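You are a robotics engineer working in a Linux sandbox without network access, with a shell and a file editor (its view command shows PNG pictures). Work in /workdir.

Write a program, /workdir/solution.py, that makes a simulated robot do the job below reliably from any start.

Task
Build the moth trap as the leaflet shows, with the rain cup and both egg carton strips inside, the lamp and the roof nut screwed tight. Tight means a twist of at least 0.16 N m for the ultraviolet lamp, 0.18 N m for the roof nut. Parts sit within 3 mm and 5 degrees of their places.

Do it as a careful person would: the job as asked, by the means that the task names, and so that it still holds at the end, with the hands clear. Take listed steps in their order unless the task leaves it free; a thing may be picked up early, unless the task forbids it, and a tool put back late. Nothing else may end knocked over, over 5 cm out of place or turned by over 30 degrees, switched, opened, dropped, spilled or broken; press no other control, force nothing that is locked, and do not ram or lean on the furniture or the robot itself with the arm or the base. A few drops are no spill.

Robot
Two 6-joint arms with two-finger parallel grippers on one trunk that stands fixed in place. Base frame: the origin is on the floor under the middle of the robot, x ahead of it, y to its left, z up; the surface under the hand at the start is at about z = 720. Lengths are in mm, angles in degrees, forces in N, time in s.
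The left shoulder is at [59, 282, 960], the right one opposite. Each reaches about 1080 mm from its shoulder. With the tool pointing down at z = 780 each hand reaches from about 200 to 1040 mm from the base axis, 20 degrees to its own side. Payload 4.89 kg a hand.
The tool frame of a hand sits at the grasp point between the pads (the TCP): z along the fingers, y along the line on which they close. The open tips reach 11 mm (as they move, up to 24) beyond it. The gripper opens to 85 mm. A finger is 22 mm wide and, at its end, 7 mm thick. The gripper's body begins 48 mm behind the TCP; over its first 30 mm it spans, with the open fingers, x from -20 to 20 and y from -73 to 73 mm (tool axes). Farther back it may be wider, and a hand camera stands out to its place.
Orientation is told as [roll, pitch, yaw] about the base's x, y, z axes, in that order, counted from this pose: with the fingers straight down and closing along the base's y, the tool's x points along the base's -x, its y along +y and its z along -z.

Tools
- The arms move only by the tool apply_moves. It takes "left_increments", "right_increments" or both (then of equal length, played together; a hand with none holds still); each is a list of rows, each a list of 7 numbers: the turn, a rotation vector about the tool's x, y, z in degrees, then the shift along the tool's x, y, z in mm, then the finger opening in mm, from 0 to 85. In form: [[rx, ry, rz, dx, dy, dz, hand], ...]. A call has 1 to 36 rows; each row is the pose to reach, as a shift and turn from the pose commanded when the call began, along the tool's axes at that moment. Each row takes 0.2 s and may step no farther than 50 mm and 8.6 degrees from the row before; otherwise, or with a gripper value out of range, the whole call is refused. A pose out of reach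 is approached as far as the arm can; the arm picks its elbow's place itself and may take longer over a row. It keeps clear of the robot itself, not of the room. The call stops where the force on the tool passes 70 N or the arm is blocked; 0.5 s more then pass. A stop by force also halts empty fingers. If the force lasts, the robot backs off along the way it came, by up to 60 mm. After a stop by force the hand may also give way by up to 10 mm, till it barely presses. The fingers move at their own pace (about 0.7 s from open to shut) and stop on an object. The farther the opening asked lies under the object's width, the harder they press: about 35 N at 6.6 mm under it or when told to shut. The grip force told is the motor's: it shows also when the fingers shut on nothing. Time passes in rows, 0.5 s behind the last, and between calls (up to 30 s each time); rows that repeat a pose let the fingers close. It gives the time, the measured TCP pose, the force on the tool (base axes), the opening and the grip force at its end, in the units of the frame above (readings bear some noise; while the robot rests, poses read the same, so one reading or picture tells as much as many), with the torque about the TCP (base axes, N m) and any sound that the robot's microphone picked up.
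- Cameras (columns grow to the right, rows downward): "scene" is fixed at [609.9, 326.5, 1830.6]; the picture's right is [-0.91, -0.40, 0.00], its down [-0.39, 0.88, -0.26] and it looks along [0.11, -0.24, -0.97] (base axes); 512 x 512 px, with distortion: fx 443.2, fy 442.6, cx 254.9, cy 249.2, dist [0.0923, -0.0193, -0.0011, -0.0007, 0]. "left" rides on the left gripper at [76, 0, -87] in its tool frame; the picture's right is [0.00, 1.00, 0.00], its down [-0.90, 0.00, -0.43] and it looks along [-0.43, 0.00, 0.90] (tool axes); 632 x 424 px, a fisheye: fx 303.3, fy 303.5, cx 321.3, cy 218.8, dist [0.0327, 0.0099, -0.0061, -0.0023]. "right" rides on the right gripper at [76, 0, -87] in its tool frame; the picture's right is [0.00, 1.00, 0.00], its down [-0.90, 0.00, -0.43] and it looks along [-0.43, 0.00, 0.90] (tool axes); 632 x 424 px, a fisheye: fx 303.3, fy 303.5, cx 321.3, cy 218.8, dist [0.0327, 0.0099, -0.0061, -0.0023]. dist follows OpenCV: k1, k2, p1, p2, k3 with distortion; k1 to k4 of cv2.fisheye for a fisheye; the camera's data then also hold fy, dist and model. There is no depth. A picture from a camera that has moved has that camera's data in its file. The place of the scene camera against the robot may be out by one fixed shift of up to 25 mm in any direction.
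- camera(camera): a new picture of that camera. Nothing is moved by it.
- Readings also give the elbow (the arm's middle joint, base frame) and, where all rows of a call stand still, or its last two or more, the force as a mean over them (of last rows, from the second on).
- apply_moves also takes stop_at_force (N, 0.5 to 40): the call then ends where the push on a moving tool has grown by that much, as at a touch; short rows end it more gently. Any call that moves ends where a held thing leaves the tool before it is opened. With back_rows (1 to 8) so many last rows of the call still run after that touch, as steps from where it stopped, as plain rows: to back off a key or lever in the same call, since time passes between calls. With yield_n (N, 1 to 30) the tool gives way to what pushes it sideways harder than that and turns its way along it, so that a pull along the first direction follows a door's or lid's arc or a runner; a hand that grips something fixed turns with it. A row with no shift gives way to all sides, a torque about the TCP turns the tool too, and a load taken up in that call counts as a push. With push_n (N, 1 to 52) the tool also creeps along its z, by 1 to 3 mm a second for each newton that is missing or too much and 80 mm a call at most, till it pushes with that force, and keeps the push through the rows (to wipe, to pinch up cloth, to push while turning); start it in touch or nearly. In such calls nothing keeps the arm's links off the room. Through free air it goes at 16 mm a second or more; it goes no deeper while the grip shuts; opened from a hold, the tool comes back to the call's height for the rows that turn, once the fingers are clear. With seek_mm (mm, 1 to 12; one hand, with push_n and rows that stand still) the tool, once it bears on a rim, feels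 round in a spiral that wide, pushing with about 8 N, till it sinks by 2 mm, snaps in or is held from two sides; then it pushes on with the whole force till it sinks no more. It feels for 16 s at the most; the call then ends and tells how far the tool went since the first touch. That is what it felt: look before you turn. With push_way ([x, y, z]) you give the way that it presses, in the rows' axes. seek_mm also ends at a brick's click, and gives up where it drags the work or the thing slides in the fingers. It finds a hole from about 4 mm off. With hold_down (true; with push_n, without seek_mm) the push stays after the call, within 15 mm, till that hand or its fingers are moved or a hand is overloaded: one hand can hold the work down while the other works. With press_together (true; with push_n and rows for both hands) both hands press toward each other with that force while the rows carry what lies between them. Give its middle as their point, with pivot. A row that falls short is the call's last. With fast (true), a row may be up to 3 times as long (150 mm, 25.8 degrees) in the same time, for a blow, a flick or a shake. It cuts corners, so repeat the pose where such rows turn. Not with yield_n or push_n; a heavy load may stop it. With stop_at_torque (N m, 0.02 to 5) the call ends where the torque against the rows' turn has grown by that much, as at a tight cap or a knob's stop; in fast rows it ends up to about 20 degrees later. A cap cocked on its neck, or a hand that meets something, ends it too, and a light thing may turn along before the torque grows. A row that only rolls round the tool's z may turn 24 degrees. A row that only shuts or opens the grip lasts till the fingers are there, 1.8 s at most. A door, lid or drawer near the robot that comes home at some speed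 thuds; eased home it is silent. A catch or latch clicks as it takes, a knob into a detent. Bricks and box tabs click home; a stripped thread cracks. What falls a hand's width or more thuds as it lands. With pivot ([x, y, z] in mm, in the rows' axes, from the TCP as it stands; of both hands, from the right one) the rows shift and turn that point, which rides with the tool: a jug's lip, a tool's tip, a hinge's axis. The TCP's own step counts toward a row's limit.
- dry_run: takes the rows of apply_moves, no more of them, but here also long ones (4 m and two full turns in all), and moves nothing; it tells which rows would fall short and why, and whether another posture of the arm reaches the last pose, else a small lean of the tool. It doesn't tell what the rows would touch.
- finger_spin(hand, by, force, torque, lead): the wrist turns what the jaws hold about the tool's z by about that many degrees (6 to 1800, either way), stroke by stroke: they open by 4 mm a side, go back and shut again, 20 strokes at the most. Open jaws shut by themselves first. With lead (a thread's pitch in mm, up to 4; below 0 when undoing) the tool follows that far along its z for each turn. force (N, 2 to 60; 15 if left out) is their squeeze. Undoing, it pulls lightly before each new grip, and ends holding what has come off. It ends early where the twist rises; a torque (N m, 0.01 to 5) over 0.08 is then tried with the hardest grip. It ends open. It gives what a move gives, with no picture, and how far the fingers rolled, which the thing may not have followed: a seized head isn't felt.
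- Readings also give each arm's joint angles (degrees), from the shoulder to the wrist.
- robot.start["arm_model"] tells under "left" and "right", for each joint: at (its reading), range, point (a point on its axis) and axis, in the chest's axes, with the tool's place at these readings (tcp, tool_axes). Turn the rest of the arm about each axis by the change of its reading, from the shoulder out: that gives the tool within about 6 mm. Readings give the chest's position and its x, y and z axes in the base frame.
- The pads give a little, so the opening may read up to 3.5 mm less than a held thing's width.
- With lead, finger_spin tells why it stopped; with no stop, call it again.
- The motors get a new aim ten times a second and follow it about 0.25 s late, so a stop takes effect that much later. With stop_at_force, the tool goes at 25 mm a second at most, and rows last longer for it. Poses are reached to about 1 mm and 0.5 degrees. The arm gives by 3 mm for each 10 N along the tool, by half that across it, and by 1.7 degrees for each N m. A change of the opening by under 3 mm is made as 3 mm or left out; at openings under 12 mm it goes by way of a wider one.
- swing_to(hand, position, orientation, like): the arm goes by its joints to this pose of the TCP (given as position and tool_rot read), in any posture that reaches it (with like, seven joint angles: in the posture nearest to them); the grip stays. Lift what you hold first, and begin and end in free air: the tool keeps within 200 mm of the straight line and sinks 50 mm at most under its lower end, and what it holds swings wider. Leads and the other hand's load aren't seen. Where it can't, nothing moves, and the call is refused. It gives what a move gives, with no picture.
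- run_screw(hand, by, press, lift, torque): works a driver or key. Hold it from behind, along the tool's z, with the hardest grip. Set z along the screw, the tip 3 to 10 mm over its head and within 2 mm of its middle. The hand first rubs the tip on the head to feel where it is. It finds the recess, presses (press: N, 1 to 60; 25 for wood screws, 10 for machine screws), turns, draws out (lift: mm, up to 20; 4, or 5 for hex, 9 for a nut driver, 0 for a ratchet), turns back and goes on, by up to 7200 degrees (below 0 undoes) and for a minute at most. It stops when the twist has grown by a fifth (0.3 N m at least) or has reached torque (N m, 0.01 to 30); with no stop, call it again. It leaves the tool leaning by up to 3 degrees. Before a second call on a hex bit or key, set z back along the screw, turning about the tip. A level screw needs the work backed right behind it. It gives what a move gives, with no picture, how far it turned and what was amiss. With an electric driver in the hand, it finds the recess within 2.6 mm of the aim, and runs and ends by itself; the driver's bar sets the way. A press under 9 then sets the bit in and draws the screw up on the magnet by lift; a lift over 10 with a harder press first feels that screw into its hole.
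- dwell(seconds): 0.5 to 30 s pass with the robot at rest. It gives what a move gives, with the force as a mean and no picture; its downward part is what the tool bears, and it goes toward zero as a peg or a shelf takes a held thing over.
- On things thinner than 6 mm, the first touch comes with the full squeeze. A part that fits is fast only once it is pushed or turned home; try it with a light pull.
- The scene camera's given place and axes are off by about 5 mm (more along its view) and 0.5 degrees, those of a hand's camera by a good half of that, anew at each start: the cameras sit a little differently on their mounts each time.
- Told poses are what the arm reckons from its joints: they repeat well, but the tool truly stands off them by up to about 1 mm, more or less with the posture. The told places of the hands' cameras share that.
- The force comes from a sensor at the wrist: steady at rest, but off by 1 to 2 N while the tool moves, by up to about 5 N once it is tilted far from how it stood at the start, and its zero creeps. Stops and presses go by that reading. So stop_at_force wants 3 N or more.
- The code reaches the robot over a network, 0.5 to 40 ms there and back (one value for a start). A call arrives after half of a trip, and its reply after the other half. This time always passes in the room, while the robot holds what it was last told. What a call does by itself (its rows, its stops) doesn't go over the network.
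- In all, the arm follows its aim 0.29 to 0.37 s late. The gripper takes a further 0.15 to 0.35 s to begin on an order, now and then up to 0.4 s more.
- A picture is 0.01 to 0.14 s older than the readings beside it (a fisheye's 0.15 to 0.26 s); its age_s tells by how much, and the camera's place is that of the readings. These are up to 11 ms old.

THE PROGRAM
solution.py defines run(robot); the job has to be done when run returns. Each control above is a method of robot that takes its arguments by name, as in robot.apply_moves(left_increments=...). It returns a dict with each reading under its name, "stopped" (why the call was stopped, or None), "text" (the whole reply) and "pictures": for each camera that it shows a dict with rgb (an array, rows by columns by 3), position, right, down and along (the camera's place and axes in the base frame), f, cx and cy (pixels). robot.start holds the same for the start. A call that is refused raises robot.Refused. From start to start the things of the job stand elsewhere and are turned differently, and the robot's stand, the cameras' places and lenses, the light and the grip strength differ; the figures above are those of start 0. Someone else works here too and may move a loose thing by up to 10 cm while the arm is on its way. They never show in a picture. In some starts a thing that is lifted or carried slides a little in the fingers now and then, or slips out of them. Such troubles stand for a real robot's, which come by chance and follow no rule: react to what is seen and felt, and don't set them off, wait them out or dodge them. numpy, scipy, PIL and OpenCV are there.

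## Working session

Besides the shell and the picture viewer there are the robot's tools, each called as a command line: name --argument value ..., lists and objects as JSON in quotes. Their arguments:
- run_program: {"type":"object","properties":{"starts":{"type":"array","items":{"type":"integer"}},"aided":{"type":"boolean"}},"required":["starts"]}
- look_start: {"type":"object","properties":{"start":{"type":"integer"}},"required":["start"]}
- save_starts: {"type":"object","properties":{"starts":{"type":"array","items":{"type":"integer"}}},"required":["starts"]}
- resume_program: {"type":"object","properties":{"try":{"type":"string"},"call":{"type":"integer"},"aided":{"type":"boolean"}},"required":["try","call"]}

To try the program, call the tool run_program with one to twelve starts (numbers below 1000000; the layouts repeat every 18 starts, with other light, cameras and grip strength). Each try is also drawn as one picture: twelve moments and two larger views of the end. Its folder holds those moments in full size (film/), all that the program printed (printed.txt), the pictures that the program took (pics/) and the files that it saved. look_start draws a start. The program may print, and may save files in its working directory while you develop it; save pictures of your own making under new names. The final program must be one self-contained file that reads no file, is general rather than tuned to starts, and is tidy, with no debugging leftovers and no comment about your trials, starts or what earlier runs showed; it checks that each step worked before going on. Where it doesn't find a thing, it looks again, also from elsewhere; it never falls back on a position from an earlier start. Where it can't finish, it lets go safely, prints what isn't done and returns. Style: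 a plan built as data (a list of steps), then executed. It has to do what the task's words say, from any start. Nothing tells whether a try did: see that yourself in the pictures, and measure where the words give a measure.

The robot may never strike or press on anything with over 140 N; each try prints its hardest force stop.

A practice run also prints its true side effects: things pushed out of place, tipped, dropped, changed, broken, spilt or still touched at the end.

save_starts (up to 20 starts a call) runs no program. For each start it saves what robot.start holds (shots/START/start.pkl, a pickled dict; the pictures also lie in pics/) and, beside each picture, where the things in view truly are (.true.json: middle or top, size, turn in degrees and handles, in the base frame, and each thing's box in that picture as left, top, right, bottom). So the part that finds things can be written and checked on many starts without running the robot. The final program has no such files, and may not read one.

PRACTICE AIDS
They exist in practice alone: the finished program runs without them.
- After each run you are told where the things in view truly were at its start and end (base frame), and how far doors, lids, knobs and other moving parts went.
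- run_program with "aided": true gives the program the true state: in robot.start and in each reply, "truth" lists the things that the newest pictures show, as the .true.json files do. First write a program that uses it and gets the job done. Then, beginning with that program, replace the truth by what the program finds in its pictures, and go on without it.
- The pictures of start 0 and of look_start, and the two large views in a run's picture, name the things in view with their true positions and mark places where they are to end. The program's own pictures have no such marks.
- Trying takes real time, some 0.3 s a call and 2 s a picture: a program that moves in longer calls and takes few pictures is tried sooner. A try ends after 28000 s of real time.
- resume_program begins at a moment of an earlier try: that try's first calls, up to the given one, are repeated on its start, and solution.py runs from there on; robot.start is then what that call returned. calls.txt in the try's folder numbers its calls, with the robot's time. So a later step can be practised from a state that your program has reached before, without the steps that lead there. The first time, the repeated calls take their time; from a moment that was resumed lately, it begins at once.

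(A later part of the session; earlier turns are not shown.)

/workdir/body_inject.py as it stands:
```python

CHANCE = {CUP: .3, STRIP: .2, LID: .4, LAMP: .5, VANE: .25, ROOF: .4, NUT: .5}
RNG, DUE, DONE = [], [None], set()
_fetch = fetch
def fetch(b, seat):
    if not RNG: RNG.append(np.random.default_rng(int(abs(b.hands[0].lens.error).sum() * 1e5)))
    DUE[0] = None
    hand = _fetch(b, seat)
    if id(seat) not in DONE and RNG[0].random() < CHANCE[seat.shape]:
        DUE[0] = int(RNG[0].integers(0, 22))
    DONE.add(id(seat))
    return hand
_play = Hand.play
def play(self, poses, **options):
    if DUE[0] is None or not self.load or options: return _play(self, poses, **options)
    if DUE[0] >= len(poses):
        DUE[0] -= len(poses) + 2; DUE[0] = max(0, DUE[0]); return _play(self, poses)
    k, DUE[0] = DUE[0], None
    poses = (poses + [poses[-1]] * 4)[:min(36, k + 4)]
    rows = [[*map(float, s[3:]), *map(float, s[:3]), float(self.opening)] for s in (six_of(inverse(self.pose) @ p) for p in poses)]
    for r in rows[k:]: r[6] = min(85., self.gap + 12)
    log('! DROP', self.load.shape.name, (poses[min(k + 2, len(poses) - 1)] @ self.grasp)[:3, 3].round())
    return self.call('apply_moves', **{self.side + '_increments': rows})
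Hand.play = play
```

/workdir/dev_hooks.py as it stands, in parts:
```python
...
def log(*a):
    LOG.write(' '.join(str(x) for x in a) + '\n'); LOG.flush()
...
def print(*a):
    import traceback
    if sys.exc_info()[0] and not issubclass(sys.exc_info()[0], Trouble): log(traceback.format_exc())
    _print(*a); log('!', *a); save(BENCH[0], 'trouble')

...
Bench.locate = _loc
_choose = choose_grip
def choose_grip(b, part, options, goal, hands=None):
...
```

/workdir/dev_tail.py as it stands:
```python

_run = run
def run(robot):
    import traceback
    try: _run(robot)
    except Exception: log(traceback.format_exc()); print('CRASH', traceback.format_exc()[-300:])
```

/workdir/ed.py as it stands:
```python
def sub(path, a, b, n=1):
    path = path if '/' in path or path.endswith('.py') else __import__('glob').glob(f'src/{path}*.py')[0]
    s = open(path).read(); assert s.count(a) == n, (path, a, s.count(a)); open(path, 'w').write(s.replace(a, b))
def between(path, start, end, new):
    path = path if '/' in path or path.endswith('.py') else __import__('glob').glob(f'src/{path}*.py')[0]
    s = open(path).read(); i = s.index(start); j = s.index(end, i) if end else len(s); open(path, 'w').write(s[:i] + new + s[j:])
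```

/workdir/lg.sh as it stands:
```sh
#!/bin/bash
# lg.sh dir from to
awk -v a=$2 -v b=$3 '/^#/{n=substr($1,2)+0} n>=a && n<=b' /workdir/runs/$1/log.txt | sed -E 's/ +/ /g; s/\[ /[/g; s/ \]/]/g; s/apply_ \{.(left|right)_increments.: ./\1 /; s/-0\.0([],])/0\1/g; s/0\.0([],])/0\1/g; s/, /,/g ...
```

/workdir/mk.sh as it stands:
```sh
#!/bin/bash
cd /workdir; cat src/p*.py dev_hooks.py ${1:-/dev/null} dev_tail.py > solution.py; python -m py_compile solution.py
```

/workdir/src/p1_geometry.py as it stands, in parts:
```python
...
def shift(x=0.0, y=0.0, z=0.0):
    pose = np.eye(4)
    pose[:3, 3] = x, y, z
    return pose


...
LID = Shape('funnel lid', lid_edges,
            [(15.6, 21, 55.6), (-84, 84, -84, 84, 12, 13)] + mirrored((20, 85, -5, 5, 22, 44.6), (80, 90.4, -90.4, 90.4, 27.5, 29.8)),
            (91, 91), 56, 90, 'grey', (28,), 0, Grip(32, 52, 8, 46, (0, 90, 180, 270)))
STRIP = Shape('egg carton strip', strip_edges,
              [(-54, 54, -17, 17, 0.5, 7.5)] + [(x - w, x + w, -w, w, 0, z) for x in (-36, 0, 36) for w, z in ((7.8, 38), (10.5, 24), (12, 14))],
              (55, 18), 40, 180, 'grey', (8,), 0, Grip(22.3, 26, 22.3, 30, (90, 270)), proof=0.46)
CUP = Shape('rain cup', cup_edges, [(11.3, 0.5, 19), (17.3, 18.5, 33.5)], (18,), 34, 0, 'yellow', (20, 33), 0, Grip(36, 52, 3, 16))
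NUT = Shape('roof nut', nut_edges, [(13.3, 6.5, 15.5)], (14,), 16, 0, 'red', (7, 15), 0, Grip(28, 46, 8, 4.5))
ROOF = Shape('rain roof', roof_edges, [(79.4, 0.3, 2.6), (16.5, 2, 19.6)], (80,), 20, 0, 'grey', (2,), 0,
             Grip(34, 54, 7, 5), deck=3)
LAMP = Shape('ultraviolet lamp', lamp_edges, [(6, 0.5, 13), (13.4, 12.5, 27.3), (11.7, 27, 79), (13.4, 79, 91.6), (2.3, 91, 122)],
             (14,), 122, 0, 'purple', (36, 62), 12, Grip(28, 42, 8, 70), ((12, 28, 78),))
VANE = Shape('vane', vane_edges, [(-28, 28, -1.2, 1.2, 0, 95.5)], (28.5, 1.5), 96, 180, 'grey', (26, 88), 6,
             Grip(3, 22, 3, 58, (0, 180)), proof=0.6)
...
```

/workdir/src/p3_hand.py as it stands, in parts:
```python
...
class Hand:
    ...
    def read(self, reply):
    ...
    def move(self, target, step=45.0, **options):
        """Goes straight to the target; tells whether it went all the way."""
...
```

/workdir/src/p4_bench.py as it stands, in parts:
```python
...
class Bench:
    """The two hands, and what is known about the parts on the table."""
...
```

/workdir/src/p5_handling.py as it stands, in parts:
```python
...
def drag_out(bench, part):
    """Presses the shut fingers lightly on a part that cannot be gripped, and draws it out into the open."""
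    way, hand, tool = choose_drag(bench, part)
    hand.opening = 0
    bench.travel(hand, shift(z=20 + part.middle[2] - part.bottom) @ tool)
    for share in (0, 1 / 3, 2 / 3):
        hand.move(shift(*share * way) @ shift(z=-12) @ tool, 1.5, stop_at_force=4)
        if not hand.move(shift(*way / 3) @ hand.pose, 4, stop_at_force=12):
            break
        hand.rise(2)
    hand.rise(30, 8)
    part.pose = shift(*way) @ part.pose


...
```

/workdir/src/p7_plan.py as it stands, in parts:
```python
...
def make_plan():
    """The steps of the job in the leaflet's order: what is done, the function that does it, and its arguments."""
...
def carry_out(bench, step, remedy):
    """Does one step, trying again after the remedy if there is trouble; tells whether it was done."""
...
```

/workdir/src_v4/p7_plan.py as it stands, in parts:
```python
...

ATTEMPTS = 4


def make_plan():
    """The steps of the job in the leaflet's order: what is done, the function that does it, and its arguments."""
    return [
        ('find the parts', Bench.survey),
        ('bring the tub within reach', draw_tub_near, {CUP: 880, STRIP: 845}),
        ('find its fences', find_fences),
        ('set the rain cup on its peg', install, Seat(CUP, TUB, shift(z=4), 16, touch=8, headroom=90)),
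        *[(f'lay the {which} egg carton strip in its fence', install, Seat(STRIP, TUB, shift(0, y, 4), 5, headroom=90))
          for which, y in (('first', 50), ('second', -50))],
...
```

```bash
cd /workdir && python - <<'E'
from ed import *
sub('p5', "hand.move(shift(*way / 3) @ hand.pose, 4,", "hand.move(shift(*way / 3) @ shift(z=-1) @ hand.pose, 4,")
sub('body_inject.py', "CHANCE = {CUP: .3, STRIP: .2, LID: .4, LAMP: .5, VANE: .25, ROOF: .4, NUT: .5}", "CHANCE = {CUP: 0, STRIP: 0, LID: .25, LAMP: .4, VANE: .75, ROOF: .7, NUT: .8}")
open('body_inject.py','a').write('''
ATTEMPTS = 4
def run(robot):
    b = Bench(robot)
    for step in make_plan():
        if not carry_out(b, step, recover):
            print('FAILED', step[0])
            if 'vane' not in step[0]: break
            carry_out(b, ('clear', withdraw), unload); b.parts = [p for p in b.parts if not p.lost]
    carry_out(b, ('clear', withdraw), unload)
''')
sub('dev_hooks.py', "_run = run" if '_run = run' in open('dev_hooks.py').read() else "_choose = choose_grip", "_drag = drag_out\ndef drag_out(b, part):\n    log('! drag', part.shape.name); _drag(b, part)\n_choose = choose_grip")
E
./mk.sh body_inject.py
```

```text
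(no output)
```

run_program --starts '[44,45,46,47,48,49]' --aided true

```text
start 44: the program ran to its end; ended at 1414 s after 616 calls; force stops 0; side effects: none; picture: runs/030_start44/film.png
truly, at the start (base frame, mm): moth trap tub middle [759.0, 114.0, 757.0], turned -11.0 degrees; egg carton strip middle [661.0, -71.0, 740.0], turned -2.0 degrees; egg carton strip middle [706.0, -293.0, 740.0], turned 104.0 degrees; rain cup middle [680.0, -133.0, 737.0], turned 72.0 degrees; funnel lid middle [859.0, 449.0, 748.0], turned 179.0 degrees; vane middle [658.0, 446.0, 774.0], turned -99.0 degrees; vane middle [651.0, 405.0, 774.0], turned -99.0 degrees; vane middle [644.0, 363.0, 774.0], turned -99.0 degrees; vane middle [637.0, 322.0, 774.0], turned -99.0 degrees; rain roof middle [960.0, -156.0, 730.0], turned -3.0 degrees; ultraviolet lamp middle [629.0, 271.0, 793.0], turned -99.0 degrees; roof nut middle [892.0, -301.0, 728.0], turned -93.0 degrees; vane rack middle [643.0, 357.0, 732.0], turned -99.0 degrees
truly, at the end (base frame, mm): moth trap tub middle [732.0, 81.0, 757.0], turned -11.0 degrees; egg carton strip middle [742.0, 130.0, 744.0], turned -11.0 degrees; egg carton strip middle [723.0, 33.0, 744.0], turned 169.0 degrees; rain cup middle [732.0, 81.0, 741.0], turned 89.0 degrees; funnel lid middle [732.0, 82.0, 796.0], turned 169.0 degrees; vane middle [783.0, 72.0, 846.0], turned -101.0 degrees; vane middle [723.0, 31.0, 846.0], turned -11.0 degrees; vane middle [681.0, 92.0, 846.0], turned -101.0 degrees; vane middle [742.0, 132.0, 846.0], turned -11.0 degrees; rain roof middle [732.0, 82.0, 914.0], turned 26.0 degrees; ultraviolet lamp middle [732.0, 82.0, 873.0], turned -103.0 degrees; roof nut middle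 [732.0, 82.0, 932.0], turned -165.0 degrees; vane rack middle [645.0, 360.0, 732.0], turned -101.0 degrees
press the funnel lid on: the funnel lid slipped out of the fingers
stand vane 1 in its slot: the vane slipped out of the fingers
stand vane 3 in its slot: the vane slipped out of the fingers
stand vane 4 in its slot: the vane slipped out of the fingers
put the roof on: the rain roof slipped out of the fingers
screw the roof nut on tight: the roof nut slipped out of the fingers

start 45: the program ran to its end; ended at 1746 s after 801 calls; force stops 0; side effects: none; picture: runs/030_start45/film.png
truly, at the start (base frame, mm): moth trap tub middle [831.0, 65.0, 757.0], turned 136.0 degrees; egg carton strip middle [639.0, -136.0, 740.0], turned -153.0 degrees; egg carton strip middle [656.0, -331.0, 740.0], turned 99.0 degrees; rain cup middle [803.0, -356.0, 737.0], turned 40.0 degrees; funnel lid middle [887.0, 375.0, 748.0], turned 158.0 degrees; vane middle [675.0, 467.0, 774.0], turned -82.0 degrees; vane middle [681.0, 426.0, 774.0], turned -82.0 degrees; vane middle [686.0, 384.0, 774.0], turned -82.0 degrees; vane middle [692.0, 343.0, 774.0], turned -82.0 degrees; rain roof middle [851.0, -210.0, 730.0], turned -158.0 degrees; ultraviolet lamp middle [699.0, 291.0, 793.0], turned -82.0 degrees; roof nut middle [613.0, 40.0, 728.0], turned -71.0 degrees; vane rack middle [687.0, 378.0, 732.0], turned -82.0 degrees
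truly, at the end (base frame, mm): moth trap tub middle [760.0, 79.0, 757.0], turned 108.0 degrees; egg carton strip middle [808.0, 94.0, 744.0], turned 108.0 degrees; rain cup middle [760.0, 79.0, 741.0], turned 56.0 degrees; funnel lid middle [761.0, 78.0, 796.0], turned 108.0 degrees; vane middle [775.0, 28.0, 846.0], turned 18.0 degrees; vane middle [711.0, 62.0, 846.0], turned 108.0 degrees; vane middle [746.0, 128.0, 846.0], turned -162.0 degrees; rain roof middle [760.0, 78.0, 914.0], turned -151.0 degrees; ultraviolet lamp middle [761.0, 78.0, 873.0], turned -117.0 degrees; roof nut middle [761.0, 78.0, 932.0], turned 66.0 degrees; vane rack middle [688.0, 378.0, 732.0], turned -82.0 degrees
screw the lamp in tight: the ultraviolet lamp slipped out of the fingers
stand vane 1 in its slot: the vane slipped out of the fingers
stand vane 3 in its slot: the vane slipped out of the fingers
stand vane 3 in its slot: the vane slipped out of the fingers
stand vane 4 in its slot: the vane slipped out of the fingers
stand vane 4 in its slot: the vane does not go into its place
stand vane 4 in its slot: the vane does not go into its place
put the roof on: the rain roof slipped out of the fingers
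screw the roof nut on tight: the roof nut slipped out of the fingers

start 46: the program ran to its end; ended at 1794 s after 692 calls; force stops 0; side effects: trap vane on the floor; picture: runs/030_start46/film.png
truly, at the start (base frame, mm): moth trap tub middle [817.0, 61.0, 757.0], turned -157.0 degrees; egg carton strip middle [636.0, 35.0, 740.0], turned -72.0 degrees; egg carton strip middle [774.0, -390.0, 740.0], turned -2.0 degrees; rain cup middle [642.0, -282.0, 737.0], turned 83.0 degrees; funnel lid middle [969.0, 347.0, 748.0], turned 131.0 degrees; vane middle [700.0, 420.0, 774.0], turned -108.0 degrees; vane middle [687.0, 380.0, 774.0], turned -108.0 degrees; vane middle [674.0, 340.0, 774.0], turned -108.0 degrees; vane middle [661.0, 300.0, 774.0], turned -108.0 degrees; rain roof middle [810.0, -180.0, 730.0], turned -90.0 degrees; ultraviolet lamp middle [646.0, 250.0, 793.0], turned -108.0 degrees; roof nut middle [663.0, -175.0, 728.0], turned -57.0 degrees; vane rack middle [672.0, 334.0, 732.0], turned -108.0 degrees
truly, at the end (base frame, mm): moth trap tub middle [744.0, 51.0, 757.0], turned 177.0 degrees; egg carton strip middle [747.0, 101.0, 744.0], turned -3.0 degrees; rain cup middle [744.0, 51.0, 741.0], turned 78.0 degrees; funnel lid middle [745.0, 51.0, 796.0], turned 87.0 degrees; vane middle [741.0, -1.0, 846.0], turned 177.0 degrees; vane middle [749.0, 102.0, 846.0], turned 177.0 degrees; vane middle [796.0, 47.0, 846.0], turned -93.0 degrees; rain roof middle [746.0, 51.0, 914.0], turned -101.0 degrees; ultraviolet lamp middle [745.0, 51.0, 873.0], turned -137.0 degrees; roof nut middle [745.0, 51.0, 932.0], turned 21.0 degrees; vane rack middle [671.0, 332.0, 732.0], turned -108.0 degrees
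lay egg carton strip 2 in its fence: the egg carton strip slipped out of the fingers
lay egg carton strip 2 in its fence: the egg carton strip slipped out of the fingers
stand vane 1 in its slot: the vane slipped out of the fingers
stand vane 3 in its slot: the vane slipped out of the fingers
stand vane 3 in its slot: the vane was not found again
stand vane 3 in its slot: the vane was not found again
stand vane 3 in its slot: the vane was not found again
FAILED stand vane 3 in its slot
stand vane 4 in its slot: the vane slipped out of the fingers
screw the roof nut on tight: the roof nut slipped out of the fingers

start 47: the program ran to its end; ended at 475 s after 235 calls; force stops 0; side effects: none; picture: runs/030_start47/film.png
truly, at the start (base frame, mm): moth trap tub middle [858.0, 113.0, 757.0], turned 46.0 degrees; egg carton strip middle [655.0, -15.0, 740.0], turned -41.0 degrees; egg carton strip middle [674.0, -210.0, 740.0], turned 160.0 degrees; rain cup middle [777.0, -247.0, 737.0], turned 28.0 degrees; funnel lid middle [868.0, 450.0, 748.0], turned 108.0 degrees; vane middle [673.0, 473.0, 774.0], turned -90.0 degrees; vane middle [673.0, 431.0, 774.0], turned -90.0 degrees; vane middle [674.0, 389.0, 774.0], turned -90.0 degrees; vane middle [674.0, 347.0, 774.0], turned -90.0 degrees; rain roof middle [943.0, -141.0, 730.0], turned 14.0 degrees; ultraviolet lamp middle [674.0, 295.0, 793.0], turned -90.0 degrees; roof nut middle [763.0, -101.0, 728.0], turned -40.0 degrees; vane rack middle [674.0, 383.0, 732.0], turned -90.0 degrees
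truly, at the end (base frame, mm): moth trap tub middle [717.0, 109.0, 757.0], turned 46.0 degrees; egg carton strip middle [682.0, 143.0, 744.0], turned -134.0 degrees; rain cup middle [716.0, 109.0, 741.0], turned 43.0 degrees; funnel lid middle [717.0, 109.0, 796.0], turned 46.0 degrees; vane middle [673.0, 473.0, 774.0], turned -90.0 degrees; vane middle [673.0, 431.0, 774.0], turned -90.0 degrees; vane middle [674.0, 389.0, 774.0], turned -90.0 degrees; vane middle [674.0, 347.0, 774.0], turned -90.0 degrees; rain roof middle [943.0, -141.0, 730.0], turned 14.0 degrees; ultraviolet lamp middle [1053.0, 0.0, 734.0], turned -16.0 degrees; roof nut middle [763.0, -101.0, 728.0], turned -40.0 degrees; vane rack middle [674.0, 383.0, 732.0], turned -90.0 degrees
press the funnel lid on: the funnel lid slipped out of the fingers
screw the lamp in tight: the ultraviolet lamp slipped out of the fingers
screw the lamp in tight: the ultraviolet lamp cannot be gripped where it lies
screw the lamp in tight: the ultraviolet lamp cannot be gripped where it lies
screw the lamp in tight: the ultraviolet lamp cannot be gripped where it lies
FAILED screw the lamp in tight

start 48: the program ran to its end; ended at 2137 s after 972 calls; force stops 0; side effects: none; picture: runs/030_start48/film.png
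truly, at the start (base frame, mm): moth trap tub middle [694.0, 74.0, 757.0], turned -174.0 degrees; egg carton strip middle [902.0, 78.0, 740.0], turned -57.0 degrees; egg carton strip middle [646.0, -230.0, 740.0], turned 77.0 degrees; rain cup middle [884.0, -358.0, 737.0], turned -94.0 degrees; funnel lid middle [910.0, 316.0, 748.0], turned 69.0 degrees; vane middle [719.0, 447.0, 774.0], turned -106.0 degrees; vane middle [708.0, 407.0, 774.0], turned -106.0 degrees; vane middle [696.0, 367.0, 774.0], turned -106.0 degrees; vane middle [684.0, 326.0, 774.0], turned -106.0 degrees; rain roof middle [842.0, -211.0, 730.0], turned -140.0 degrees; ultraviolet lamp middle [670.0, 276.0, 793.0], turned -106.0 degrees; roof nut middle [847.0, -60.0, 728.0], turned -29.0 degrees; vane rack middle [694.0, 361.0, 732.0], turned -106.0 degrees
truly, at the end (base frame, mm): moth trap tub middle [616.0, 68.0, 757.0], turned -170.0 degrees; egg carton strip middle [607.0, 119.0, 744.0], turned -169.0 degrees; rain cup middle [616.0, 68.0, 741.0], turned -56.0 degrees; funnel lid middle [616.0, 69.0, 796.0], turned 101.0 degrees; vane middle [720.0, 450.0, 774.0], turned -106.0 degrees; vane middle [683.0, 328.0, 795.0], turned -107.0 degrees; vane middle [691.0, 356.0, 745.0], turned 135.0 degrees; vane middle [606.0, 120.0, 846.0], turned -169.0 degrees; rain roof middle [743.0, -140.0, 730.0], turned -142.0 degrees; ultraviolet lamp middle [616.0, 69.0, 873.0], turned 127.0 degrees; roof nut middle [847.0, -60.0, 728.0], turned -29.0 degrees; vane rack middle [695.0, 363.0, 732.0], turned -106.0 degrees
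screw the lamp in tight: the ultraviolet lamp slipped out of the fingers
screw the lamp in tight: the ultraviolet lamp slipped out of the fingers
screw the lamp in tight: the ultraviolet lamp slipped out of the fingers
stand vane 1 in its slot: the vane slipped out of the fingers
stand vane 2 in its slot: the vane slipped out of the fingers
stand vane 2 in its slot: the vane is not where it was
stand vane 2 in its slot: the vane is not where it was
stand vane 2 in its slot: the vane is not where it was
FAILED stand vane 2 in its slot
stand vane 3 in its slot: the vane is not where it was
stand vane 3 in its slot: the vane slipped out of the fingers
stand vane 3 in its slot: the funnel lid is not where it was
stand vane 3 in its slot: the vane does not go into its place
FAILED stand vane 3 in its slot
clear: the vane does not go into its place
stand vane 4 in its slot: list index out of range
stand vane 4 in its slot: list index out of range
stand vane 4 in its slot: list index out of range
stand vane 4 in its slot: list index out of range
FAILED stand vane 4 in its slot
put the roof on: the ultraviolet lamp is not where it was
put the roof on: the rain roof slipped out of the fingers
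put the roof on: the tub is not where it was
put the roof on: the rain roof slipped out of the fingers
FAILED put the roof on

start 49: the program ran to its end; ended at 2413 s after 1091 calls; force stops 1, the hardest at 88 N; side effects: trap rack on the floor; trap vane on the floor; trap vane on the floor; picture: runs/030_start49/film.png
truly, at the start (base frame, mm): moth trap tub middle [836.0, 14.0, 757.0], turned -162.0 degrees; egg carton strip middle [624.0, -12.0, 740.0], turned 158.0 degrees; egg carton strip middle [660.0, -411.0, 740.0], turned 65.0 degrees; rain cup middle [864.0, -367.0, 737.0], turned -89.0 degrees; funnel lid middle [836.0, 361.0, 748.0], turned 86.0 degrees; vane middle [585.0, 342.0, 774.0], turned -72.0 degrees; vane middle [598.0, 302.0, 774.0], turned -72.0 degrees; vane middle [611.0, 262.0, 774.0], turned -72.0 degrees; vane middle [624.0, 222.0, 774.0], turned -72.0 degrees; rain roof middle [804.0, -199.0, 730.0], turned -90.0 degrees; ultraviolet lamp middle [640.0, 173.0, 793.0], turned -72.0 degrees; roof nut middle [817.0, -424.0, 728.0], turned 42.0 degrees; vane rack middle [613.0, 256.0, 732.0], turned -72.0 degrees
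truly, at the end (base frame, mm): moth trap tub middle [729.0, 23.0, 757.0], turned -169.0 degrees; rain cup middle [729.0, 23.0, 741.0], turned -80.0 degrees; funnel lid middle [729.0, 22.0, 796.0], turned 101.0 degrees; vane middle [136.0, 611.0, 1.0], turned 134.0 degrees; vane middle [422.0, 555.0, 1.0], turned 120.0 degrees; vane middle [678.0, 12.0, 846.0], turned 101.0 degrees; vane middle [719.0, 73.0, 846.0], turned -169.0 degrees; rain roof middle [729.0, 22.0, 914.0], turned -83.0 degrees; roof nut middle [803.0, -360.0, 731.0], turned 117.0 degrees
screw the lamp in tight: the ultraviolet lamp slipped out of the fingers
stand vane 1 in its slot: the vane slipped out of the fingers
stand vane 2 in its slot: the vane slipped out of the fingers
stand vane 2 in its slot: the vane cannot be reached
stand vane 3 in its slot: the vane does not sit in its place
stand vane 3 in its slot: the vane does not go into its place
stand vane 3 in its slot: the vane does not go into its place
stand vane 3 in its slot: the vane does not go into its place
FAILED stand vane 3 in its slot
clear: the vane does not go into its place
stand vane 4 in its slot: the vane is not where it was
stand vane 4 in its slot: the vane was not found again
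stand vane 4 in its slot: the vane was not found again
stand vane 4 in its slot: the vane was not found again
FAILED stand vane 4 in its slot
screw the roof nut on tight: the roof nut slipped out of the fingers
screw the roof nut on tight: the right arm was stopped: stopped in row 16 (right hand): the force on the tool passed its limit at 88 N (the readings are from after the stop); the commanded pose is now the measured one
screw the roof nut on tight: the right arm fell short of its aim
screw the roof nut on tight: the right arm fell short of its aim
FAILED screw the roof nut on tight
clear: the right arm fell short of its aim
clear: the right arm fell short of its aim
clear: the right arm fell short of its aim
clear: the right arm fell short of its aim
```

```bash
cd /workdir && ls && wc -l src/*.py && cat ev.sh && cat mk.sh && ls -d tries/030* 2>/dev/null; ls -d */030* 2>/dev/null
```

```text
__pycache__
best_lens.pkl
body.py
body_drop.py
body_inject.py
dev.py
dev_hooks.py
dev_tail.py
e1.py
e2.py
e3.py
e4.py
e5.py
e6.py
e7.py
ed.py
ev.sh
f1.py
f2.py
g1.py
g2.py
g3.py
g4.py
g5.py
g6.py
lg.sh
lib0.py
lib1.py
m2.py
m3.py
m4.py
m5.py
meas.py
mk.sh
mont.py
pics
runs
sf.py
sh.py
shots
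sm.sh
solution.py
src
src_v4
start0
sx.py
t1.py
t2.py
t3.py
tune.py
v
vis.py
x1.py
x2.py
z1.py
z10.py
z2.py
z3.py
z4.py
z5.py
z6.py
z7.py
z8.py
z9.py
  436 src/p1_geometry.py
  456 src/p2_vision.py
  128 src/p3_hand.py
  257 src/p4_bench.py
  377 src/p5_handling.py
  198 src/p6_job.py
   90 src/p7_plan.py
 1942 total
#!/bin/bash
# ev.sh dir [from to] : event lines, repeats dropped
/workdir/lg.sh $1 ${2:-0} ${3:-9999} 260 | awk '/^#/{n=$1} /^!|^=====.*trouble/{k=$0; sub(/ [0-9]+s$/,"",k); if(!(k in s)){s[k]=1; print n, $0}}' | grep -v 'truth\|=====' | cut -c1-${4:-150}
#!/bin/bash
cd /workdir; cat src/p*.py dev_hooks.py ${1:-/dev/null} dev_tail.py > solution.py; python -m py_compile solution.py
runs/030_start44
runs/030_start45
runs/030_start46
runs/030_start47
runs/030_start48
runs/030_start49
```

```bash
cd /workdir && cat src/p1_geometry.py
```

```text
"""Builds the moth trap of the leaflet with two arms and their hand cameras.

The parts are found by colour and measured by fitting their edges in the pictures.  The
job is a list of steps (see make_plan); each step is checked, and tried again if it failed.
Lengths are in mm, angles in degrees, forces in N; poses are 4 x 4 matrices in the base frame.
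"""
import math
import re
from dataclasses import dataclass, replace
from typing import Callable, Optional

import cv2
import numpy as np
from scipy.ndimage import binary_fill_holes, gaussian_filter1d
from scipy.spatial.transform import Rotation


class Trouble(Exception):
    """Something did not go as it should; the step may be tried again."""


class Lost(Trouble):
    """A part is not where it should be; it is marked to be looked for."""

    def __init__(self, part, words):
        super().__init__(f'the {part.shape.name} {words}')
        part.lost = True


# ---------------------------------------------------------------- poses

TOOL_DOWN = np.diag([-1.0, 1.0, -1.0, 1.0])


def shift(x=0.0, y=0.0, z=0.0):
    pose = np.eye(4)
    pose[:3, 3] = x, y, z
    return pose


def turn(x=0.0, y=0.0, z=0.0):
    """The turn by a rotation vector."""
    pose = np.eye(4)
    pose[:3, :3] = Rotation.from_rotvec([x, y, z], degrees=True).as_matrix()
    return pose


def nudge(six):
    return shift(*six[:3]) @ turn(*six[3:])


def six_of(pose):
    return np.r_[pose[:3, 3], Rotation.from_matrix(pose[:3, :3]).as_rotvec(degrees=True)]


def inverse(pose):
    back = np.eye(4)
    back[:3, :3] = pose[:3, :3].T
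    back[:3, 3] = -pose[:3, :3].T @ pose[:3, 3]
    return back


def carried(pose, points):
    return points @ pose[:3, :3].T + pose[:3, 3]


def upright(x, y, z, yaw):
    return shift(x, y, z) @ turn(z=yaw)


def tool_pose(x, y, z, yaw, lean=0.0):
    """Fingers down and the camera looking towards yaw; lean tips the fingers that way too."""
    return upright(x, y, z, yaw) @ turn(y=-lean) @ TOOL_DOWN


def yaw_of(pose):
    """Heading of a part's x axis or of a tool, read from the y axis."""
    return math.degrees(math.atan2(-pose[0, 1], pose[1, 1]))


def tilt_of(pose):
    return math.degrees(math.acos(min(1.0, abs(pose[2, 2]))))


def wrap(angle, period=360.0):
    return (angle + period / 2) % period - period / 2


def apart(a, b):
    """Level distance between two poses."""
    return math.hypot(*(a[:2, 3] - b[:2, 3]))


# ---------------------------------------------------------------- shapes of the parts

# An edge sample is a row: point, tangent, outward direction, cue.  A cue tells how the
# inside differs from the outside, as weights on log RGB of which any one may hold.
ANY, DARK, GREY, GREEN, YELLOW, RED, PURPLE = range(7)
_LIGHT, _COOL = np.full(3, 0.2), np.array([-1.0, 0.0, 1.0])
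CUES = np.array([[_LIGHT, -_LIGHT, _COOL / 2, -_COOL / 2],
                 [-_LIGHT * 2] * 4,
                 [_COOL, _COOL, _LIGHT, _LIGHT],
                 [[-1, 1, 0]] * 4,
                 [[0.5, 0.5, -1]] * 4,
                 [[1, -1, 0]] * 4,
                 [[0, -1, 1]] * 4])


def segment(a, b, outward, cue, spacing=3.5):
    a, b = np.array(a, float), np.array(b, float)
    length = np.linalg.norm(b - a)
    count = max(2, round(length / spacing))
    along = (np.arange(count)[:, None] + 0.5) / count
    return np.c_[a + along * (b - a), np.tile(np.r_[(b - a) / length, outward, cue], (count, 1))]


def circle(radius, z, cue):
    angle = np.linspace(0, 2 * np.pi, int(14 + 1.3 * radius), endpoint=False)
    c, s, zero = np.cos(angle), np.sin(angle), 0 * angle
    return np.c_[radius * c, radius * s, zero + z, -s, c, zero, c, s, zero, zero + cue]


def drum_sides(radius, z0, z1, eye, cue):
    """The two straight outlines of an upright cylinder."""
    distance = math.hypot(eye[0], eye[1])
    if distance < 1.6 * radius:
        return np.zeros((0, 10))
    middle, half = math.atan2(eye[1], eye[0]), math.acos(radius / distance)
    normals = [np.array([math.cos(a), math.sin(a), 0]) for a in (middle - half, middle + half)]
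    return np.vstack([segment(radius * n + [0, 0, z0], radius * n + [0, 0, z1], n, cue, 2.5) for n in normals])


def drum_outline(radius, z0, z1, eye, cue):
    """The whole outline of an upright cylinder."""
    top, foot = circle(radius, z1, cue), circle(radius, z0, cue)
    facing = top[:, 6:8] @ eye[:2] > radius
    return np.vstack([top[facing != (eye[2] > z1)], foot[facing != (eye[2] < z0)],
                      drum_sides(radius, z0 + 1, z1 - 1, eye, cue) if z1 - z0 > 5 else top[:0]])


def block_outline(box, eye, cue, trim):
    """The outline of a box (x0, x1, y0, y1, z0, z1), without the last bit at the corners."""
    span = np.reshape(box, (3, 2)).astype(float)
    facing = np.c_[eye < span[:, 0], eye > span[:, 1]]
    edges = [np.zeros((0, 10))]
    for axis, u, v in ((0, 1, 2), (1, 0, 2), (2, 0, 1)):
        for i, j in ((0, 0), (0, 1), (1, 0), (1, 1)):
            if facing[u, i] == facing[v, j] or span[axis, 1] - span[axis, 0] < 3 * trim:
                continue
            ends, outward = np.zeros((2, 3)), np.zeros(3)
            ends[:, axis], ends[:, u], ends[:, v] = span[axis] + [trim, -trim], span[u, i], span[v, j]
            outward[u], outward[v] = 2 * i - 1, 2 * j - 1
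            edges.append(segment(*ends, outward, cue))
    return np.vstack(edges)


def repeated(edges_of, eye, angles):
    """The edges of one sector of a part, turned to each of the angles."""
    out = []
    for angle in angles:
        spin = turn(z=angle)[:3, :3]
        edges = np.vstack(edges_of(spin.T @ eye))
        out.append(np.c_[(edges[:, :9].reshape(-1, 3) @ spin.T).reshape(-1, 9), edges[:, 9]])
    return np.vstack(out)


def tub_edges(eye):
    return block_outline((-89.6, 89.6, -89.6, 89.6, 0, 74), eye, GREEN, 7)


def fence_edges(eye):
    def half(_):
        long_sides = [segment((s * 16, y, 8), (s * 52, y, 8), (0, 1, 0), ANY) for s in (-1, 1) for y in (29.5, 70.5)]
        return long_sides + [segment((s * 57.5, 35, 8), (s * 57.5, 65, 8), (s, 0, 0), ANY) for s in (-1, 1)]
    return repeated(half, eye, (0, 180))


def lid_edges(eye):
    def quarter(e):
        edges = []
        for s in (-1, 1):
            edges.append(segment((78.7, s * 9, 30.3), (78.7, s * 75, 30.3), (-1, 0, 0), DARK, 4.5))
            if e[0] < 88:
                edges.append(segment((91, s * 9, 30.3), (91, s * 87, 30.3), (1, 0, 0), DARK, 6))
            if s * e[1] < 5:
                edges.append(segment((32, s * 5.4, 45), (70, s * 5.4, 45), (0, s, 0), DARK))
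            elif s * e[1] > 9:
                edges.append(segment((32, s * 5.4, 21.3), (55, s * 5.4, 21.3), (0, s, 0), DARK))
        return edges
    hub = circle(16, 56, DARK)
    return np.vstack([repeated(quarter, eye, (0, 90, 180, 270)), hub[hub[:, 6:8] @ eye[:2] < 16],
                      circle(6.9, 56, DARK)])


def strip_edges(eye):
    def half(e):
        edges = [segment((-50, 17.8, 10.3), (50, 17.8, 10.3), (0, 1, 0), ANY, 5)] if e[1] > 18 else [np.zeros((0, 10))]
        for x in (-36, 0, 36):
            if e[1] < 8:
                edges.append(segment((x - 7, 8.5, 38.5), (x + 7, 8.5, 38.5), (0, 1, 1), ANY, 2))
            if e[0] < x + 28:
                edges.append(segment((x + 8.8, -7, 38.5), (x + 8.8, 7, 38.5), (1, 0, 1), ANY, 2.5))
            for s in (-1, 1):
                if e[1] > 15 and s * x <= 0:
                    top, neck, foot = [(x + s * u, v, z) for u, v, z in ((9, 8.8, 37), (11.5, 11.5, 24.4), (16.8, 16.7, 10.3))]
                    edges += [segment(top, neck, (s, 0, 0), ANY), segment(neck, foot, (s, 0, 0), ANY)]
        return edges
    return np.vstack([block_outline((-55, 55, -17.8, 17.8, 0, 10.3), eye, GREY, 3.5), repeated(half, eye, (0, 180))])


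def cup_edges(eye):
    foot = drum_sides(11.9, 2, 15, eye, YELLOW) if eye[2] > 70 else np.vstack([drum_outline(11.9, 0, 17, eye, YELLOW), circle(3.5, 0, DARK)])
    return np.vstack([drum_outline(17.9, 18, 34, eye, YELLOW), circle(14, 34, DARK), foot])


def nut_edges(eye):
    return np.vstack([drum_outline(13.8, 6, 16, eye, RED), circle(3.2, 16, DARK)])


def roof_edges(eye):
    return np.vstack([drum_outline(80, 0, 3, eye, GREY), circle(17, 20, ANY), drum_sides(17, 6, 18, eye, ANY),
                      circle(3.2, 20, DARK)])


def lamp_edges(eye):
    return np.vstack([drum_sides(12.2, 30, 76, eye, PURPLE), circle(13.9, 92, ANY), circle(13.9, 78.5, ANY),
                      drum_sides(13.9, 80, 91, eye, ANY), circle(12.2, 27.7, ANY), drum_sides(13.9, 14, 26, eye, ANY),
                      drum_sides(2.8, 96, 119, eye, ANY)])


def vane_edges(eye):
    edges = block_outline((-28.5, 28.5, -1.55, 1.55, 0, 96), eye, GREY, 4)
    edges[edges[:, 5] != 0, 9] = ANY        # its faces may lie in shade
    return edges


def row_edges(eye):
    """The four vanes as they stand in their rack."""
    return np.vstack([vane_edges(eye - [0, y, 0]) + np.r_[0, y, np.zeros(8)] for y in RACK_SLOTS])


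def pad_edges(_):
    """The pads of the open gripper, in the tool frame."""
    edges = []
    for s in (-1, 1):
        edges += [segment((-10.7, s * 42.55, -20), (-10.7, s * 42.55, 2), (-1, 0, 0), DARK, 1.8),
                  segment((-7, s * 42.55, 10.08), (8, s * 42.55, 10.08), (0, 0, 1), DARK, 1.4),
                  segment((11, s * 43, 6.85), (11, s * 48, 6.85), (0, 0, 1), ANY, 0.6),
                  segment((11, s * 49.17, -3), (11, s * 49.17, 5.5), (0, s, 0), ANY, 1.2),
                  segment((11, s * 44.13, -25), (11, s * 44.13, 5), (0, -s, 0), ANY, 2.6),
                  segment((11, s * 44.3, -27.12), (11, s * 48.3, -27.12), (0, 0, -1), ANY, 0.7)]
    return np.vstack(edges)


@dataclass
class Grip:
    """How a kind of part is held."""
    width: float                # of the part between the pads
    opening: float              # of the fingers before and after
    squeeze: float              # how far under the width they are sent
    tips: float                 # height of the finger tips on the part
    yaws: tuple = tuple(range(0, 360, 15))
    offsets: tuple = (0,)       # of the fingers from the part's middle, along the line on which they close


@dataclass(eq=False)
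class Shape:
    """A kind of part.  Its frame lies in the middle of its foot, with z up."""
    name: str
    edges: Optional[Callable]
    solids: list                # boxes (x0, x1, y0, y1, z0, z1) and cylinders (radius, z0, z1)
    half: tuple = (0, 0)        # half its length and width; one number: its radius
    height: float = 0
    period: float = 0           # the turn after which it looks the same; 0: round
    colour: str = 'grey'
    levels: tuple = ()          # heights at which that colour fills its outline
    stands: float = 0           # how far over the table its foot is at first
    grip: Optional[Grip] = None
    coloured: tuple = ()        # the solids that have the colour, if not all have
    deck: float = 0             # the height of a flat top that other parts can stand on
    proof: float = 0.55         # the share of its edges that a picture must show


def mirrored(*boxes):
    return [b for x0, x1, y0, y1, z0, z1 in boxes for b in (
        (x0, x1, y0, y1, z0, z1), (-x1, -x0, y0, y1, z0, z1), (y0, y1, x0, x1, z0, z1), (y0, y1, -x1, -x0, z0, z1))]


TUB = Shape('tub', tub_edges, mirrored((86, 89, -89, 89, 0, 73.5)), (90, 90), 74, 90, 'green', (4, 72), 0,
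            Grip(4, 26, 4, 46, (0, 90, 180, 270), (-88, 88)))
LID = Shape('funnel lid', lid_edges,
            [(15.6, 21, 55.6), (-84, 84, -84, 84, 12, 13)] + mirrored((20, 85, -5, 5, 22, 44.6), (80, 90.4, -90.4, 90.4, 27.5, 29.8)),
            (91, 91), 56, 90, 'grey', (28,), 0, Grip(32, 52, 8, 46, (0, 90, 180, 270)))
STRIP = Shape('egg carton strip', strip_edges,
              [(-54, 54, -17, 17, 0.5, 7.5)] + [(x - w, x + w, -w, w, 0, z) for x in (-36, 0, 36) for w, z in ((7.8, 38), (10.5, 24), (12, 14))],
              (55, 18), 40, 180, 'grey', (8,), 0, Grip(22.3, 26, 22.3, 30, (90, 270)), proof=0.46)
CUP = Shape('rain cup', cup_edges, [(11.3, 0.5, 19), (17.3, 18.5, 33.5)], (18,), 34, 0, 'yellow', (20, 33), 0, Grip(36, 52, 3, 16))
NUT = Shape('roof nut', nut_edges, [(13.3, 6.5, 15.5)], (14,), 16, 0, 'red', (7, 15), 0, Grip(28, 46, 8, 4.5))
ROOF = Shape('rain roof', roof_edges, [(79.4, 0.3, 2.6), (16.5, 2, 19.6)], (80,), 20, 0, 'grey', (2,), 0,
             Grip(34, 54, 7, 5), deck=3)
LAMP = Shape('ultraviolet lamp', lamp_edges, [(6, 0.5, 13), (13.4, 12.5, 27.3), (11.7, 27, 79), (13.4, 79, 91.6), (2.3, 91, 122)],
             (14,), 122, 0, 'purple', (36, 62), 12, Grip(28, 42, 8, 70), ((12, 28, 78),))
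VANE = Shape('vane', vane_edges, [(-28, 28, -1.2, 1.2, 0, 95.5)], (28.5, 1.5), 96, 180, 'grey', (26, 88), 6,
             Grip(3, 22, 3, 58, (0, 180)), proof=0.6)
RACK_SLOTS, RACK_SOCKET = (-36, 6, 48, 90), -88       # where the vanes and the lamp stand along the rack
RACK = Shape('vane rack', None, [(-35, 35, -109, 109, 0, 23)], (36, 110), 24, deck=24)
BY_ITS_EDGES = Grip(57, 66, 8, 58, (90, 270))         # how a fallen vane is held
END_FOR_END = shift(z=VANE.height) @ turn(x=180)       # a vane is the same either way up
ROW = Shape('row of vanes', row_edges, [(-28, 28, y - 1.2, y + 1.2, 0, 95.5) for y in RACK_SLOTS])
FENCES = Shape('fences', fence_edges, TUB.solids)
PADS = Shape('finger pads', pad_edges, [])


@dataclass(eq=False)
class Part:
    shape: Shape
    pose: np.ndarray
    fitted: bool = False        # it sits in its place in the trap
    lost: bool = False          # it has to be looked for
    fallen: bool = False        # it does not stand upright on the table or in its rack
    origin: np.ndarray = None   # where it was taken from

    @property
    def top(self):
        return self.pose[2, 3] + self.shape.height

    @property
    def bottom(self):
        return carried(self.pose, corners(self.shape.solids))[:, 2].min() - 0.4

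    @property
    def middle(self):
        return (self.pose @ shift(z=self.shape.height / 2))[:3, 3]

    @property
    def grip(self):
        return BY_ITS_EDGES if self.fallen and self.shape is VANE else self.shape.grip


def level_distance(half, points):
    """How far points lie outside a rectangle or circle about the origin; below 0 inside."""
    if len(half) == 1:
        return np.hypot(points[..., 0], points[..., 1]) - half[0]
    beyond = np.abs(points[..., :2]) - half
    return np.linalg.norm(np.maximum(beyond, 0), axis=-1) + np.minimum(beyond.max(-1), 0)


def lattice(*spans, spacing):
    axes = [np.linspace(low, high, 1 + math.ceil((high - low) / spacing)) for low, high in spans]
    return np.stack(np.meshgrid(*axes, indexing='ij'), -1).reshape(-1, len(spans))


def corners(solids):
    """Points whose hull is that of the solids."""
    return np.vstack([lattice(*np.reshape(solid, (3, 2)), spacing=999) if len(solid) == 6 else
                      np.vstack([circle(solid[0], z, ANY)[::2, :3] for z in solid[1:]]) for solid in solids])


def grown(solids, margin):
    return [np.add(solid, margin * np.array([-1, 1] * 3 if len(solid) == 6 else [1, -1, 1])) for solid in solids]


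def footprint(half, pose):
    """Points that cover a rectangle or circle about this pose."""
    length, width = half[0], half[-1]
    points = lattice((-length, length), (-width, width), (0, 0), spacing=12)
    if len(half) == 1:
        points *= (length / np.maximum(np.linalg.norm(points, axis=1), length))[:, None]
    return carried(pose, points)


def room_around(points, parts):
    """The least level distance by which points that come down from above miss these parts."""
    room = 100.0
    for part in parts:
        local = carried(inverse(part.pose), points)
        for solid in part.shape.solids:
            low = local[local[:, 2] < solid[-1] + 4]
            if len(low):
                span = np.reshape(solid[:4], (2, 2)) if len(solid) == 6 else np.array([[-solid[0], solid[0]]])
                room = min(room, level_distance(np.diff(span)[:, 0] / 2, low[:, :2] - span.mean(1)).min())
    return room


def tip_reach(gap):
    """How far the finger tips reach beyond the TCP at this opening."""
    sine = 0.649 - (85 - gap) / 114.3
    return 10.5 + 57.15 * (math.sqrt(1 - sine * sine) - 0.761)


def gripper_solids(gap):
    half, tip = gap / 2, tip_reach(gap)
    solids = [(-22, 22, -78, 78, -120, -45)]
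    for x, inner, outer, z0, z1 in ((12, half - 1, half + 13, tip - 40, tip + 1), (20, half - 6, 78, -60, tip - 36)):
        solids += [(-x, x, inner, outer, z0, z1), (-x, x, -outer, -inner, z0, z1)]
    return solids


def finger_tips(gap):
    """Points on the ends of the fingers, in the tool frame."""
    tips = lattice((-11, 11), (gap / 2, gap / 2 + 8), (tip_reach(gap), tip_reach(gap)), spacing=6)
    return np.vstack([tips, tips * [1, -1, 1]])


def gripper_points(gap):
    """Points on the fingers, knuckles, body, camera and wrist, in the tool frame."""
    half = gap / 2
    links = np.vstack([lattice((-11, 11), (half + 14, half + 14), (-10, -10), spacing=8),
                       lattice((-20, 20), (half, half + 32), (-20, -20), spacing=10)])
    wrist = [circle(48 + 12 * (z < -180), z, ANY)[::4, :3] for z in range(-90, -300, -25)]
    return np.vstack([finger_tips(gap), links, links * [1, -1, 1], lattice((-20, 20), (-73, 73), (-48, -48), spacing=14),
                      lattice((-48, 104), (-46, 46), (-66, -66), spacing=14), *wrist])


def hidden(eye, points, pose, solids):
    """Which of the points these solids hide from the eye."""
    back = inverse(pose)
    eye = carried(back, eye)
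    way = carried(back, points) - eye
    way[np.abs(way) < 1e-9] = 1e-9
    end = 1 - 0.6 / np.linalg.norm(way, axis=1)
    covered = np.zeros(len(points), bool)
    for solid in solids:
        if len(solid) == 6:
            t0, t1 = (np.array(solid[0::2]) - eye) / way, (np.array(solid[1::2]) - eye) / way
            enter, leave = np.minimum(t0, t1).max(1), np.maximum(t0, t1).min(1)
        else:
            radius, z0, z1 = solid
            a, b = (way[:, :2] ** 2).sum(1), way[:, :2] @ eye[:2]
            root = np.sqrt(np.maximum(b * b - a * (eye[:2] @ eye[:2] - radius ** 2), 0))
            t0, t1 = (z0 - eye[2]) / way[:, 2], (z1 - eye[2]) / way[:, 2]
            enter = np.maximum((-b - root) / a, np.minimum(t0, t1))
            leave = np.minimum((-b + root) / a, np.maximum(t0, t1))
        covered |= (enter < leave) & (leave > 0) & (enter < end)
    return covered
```

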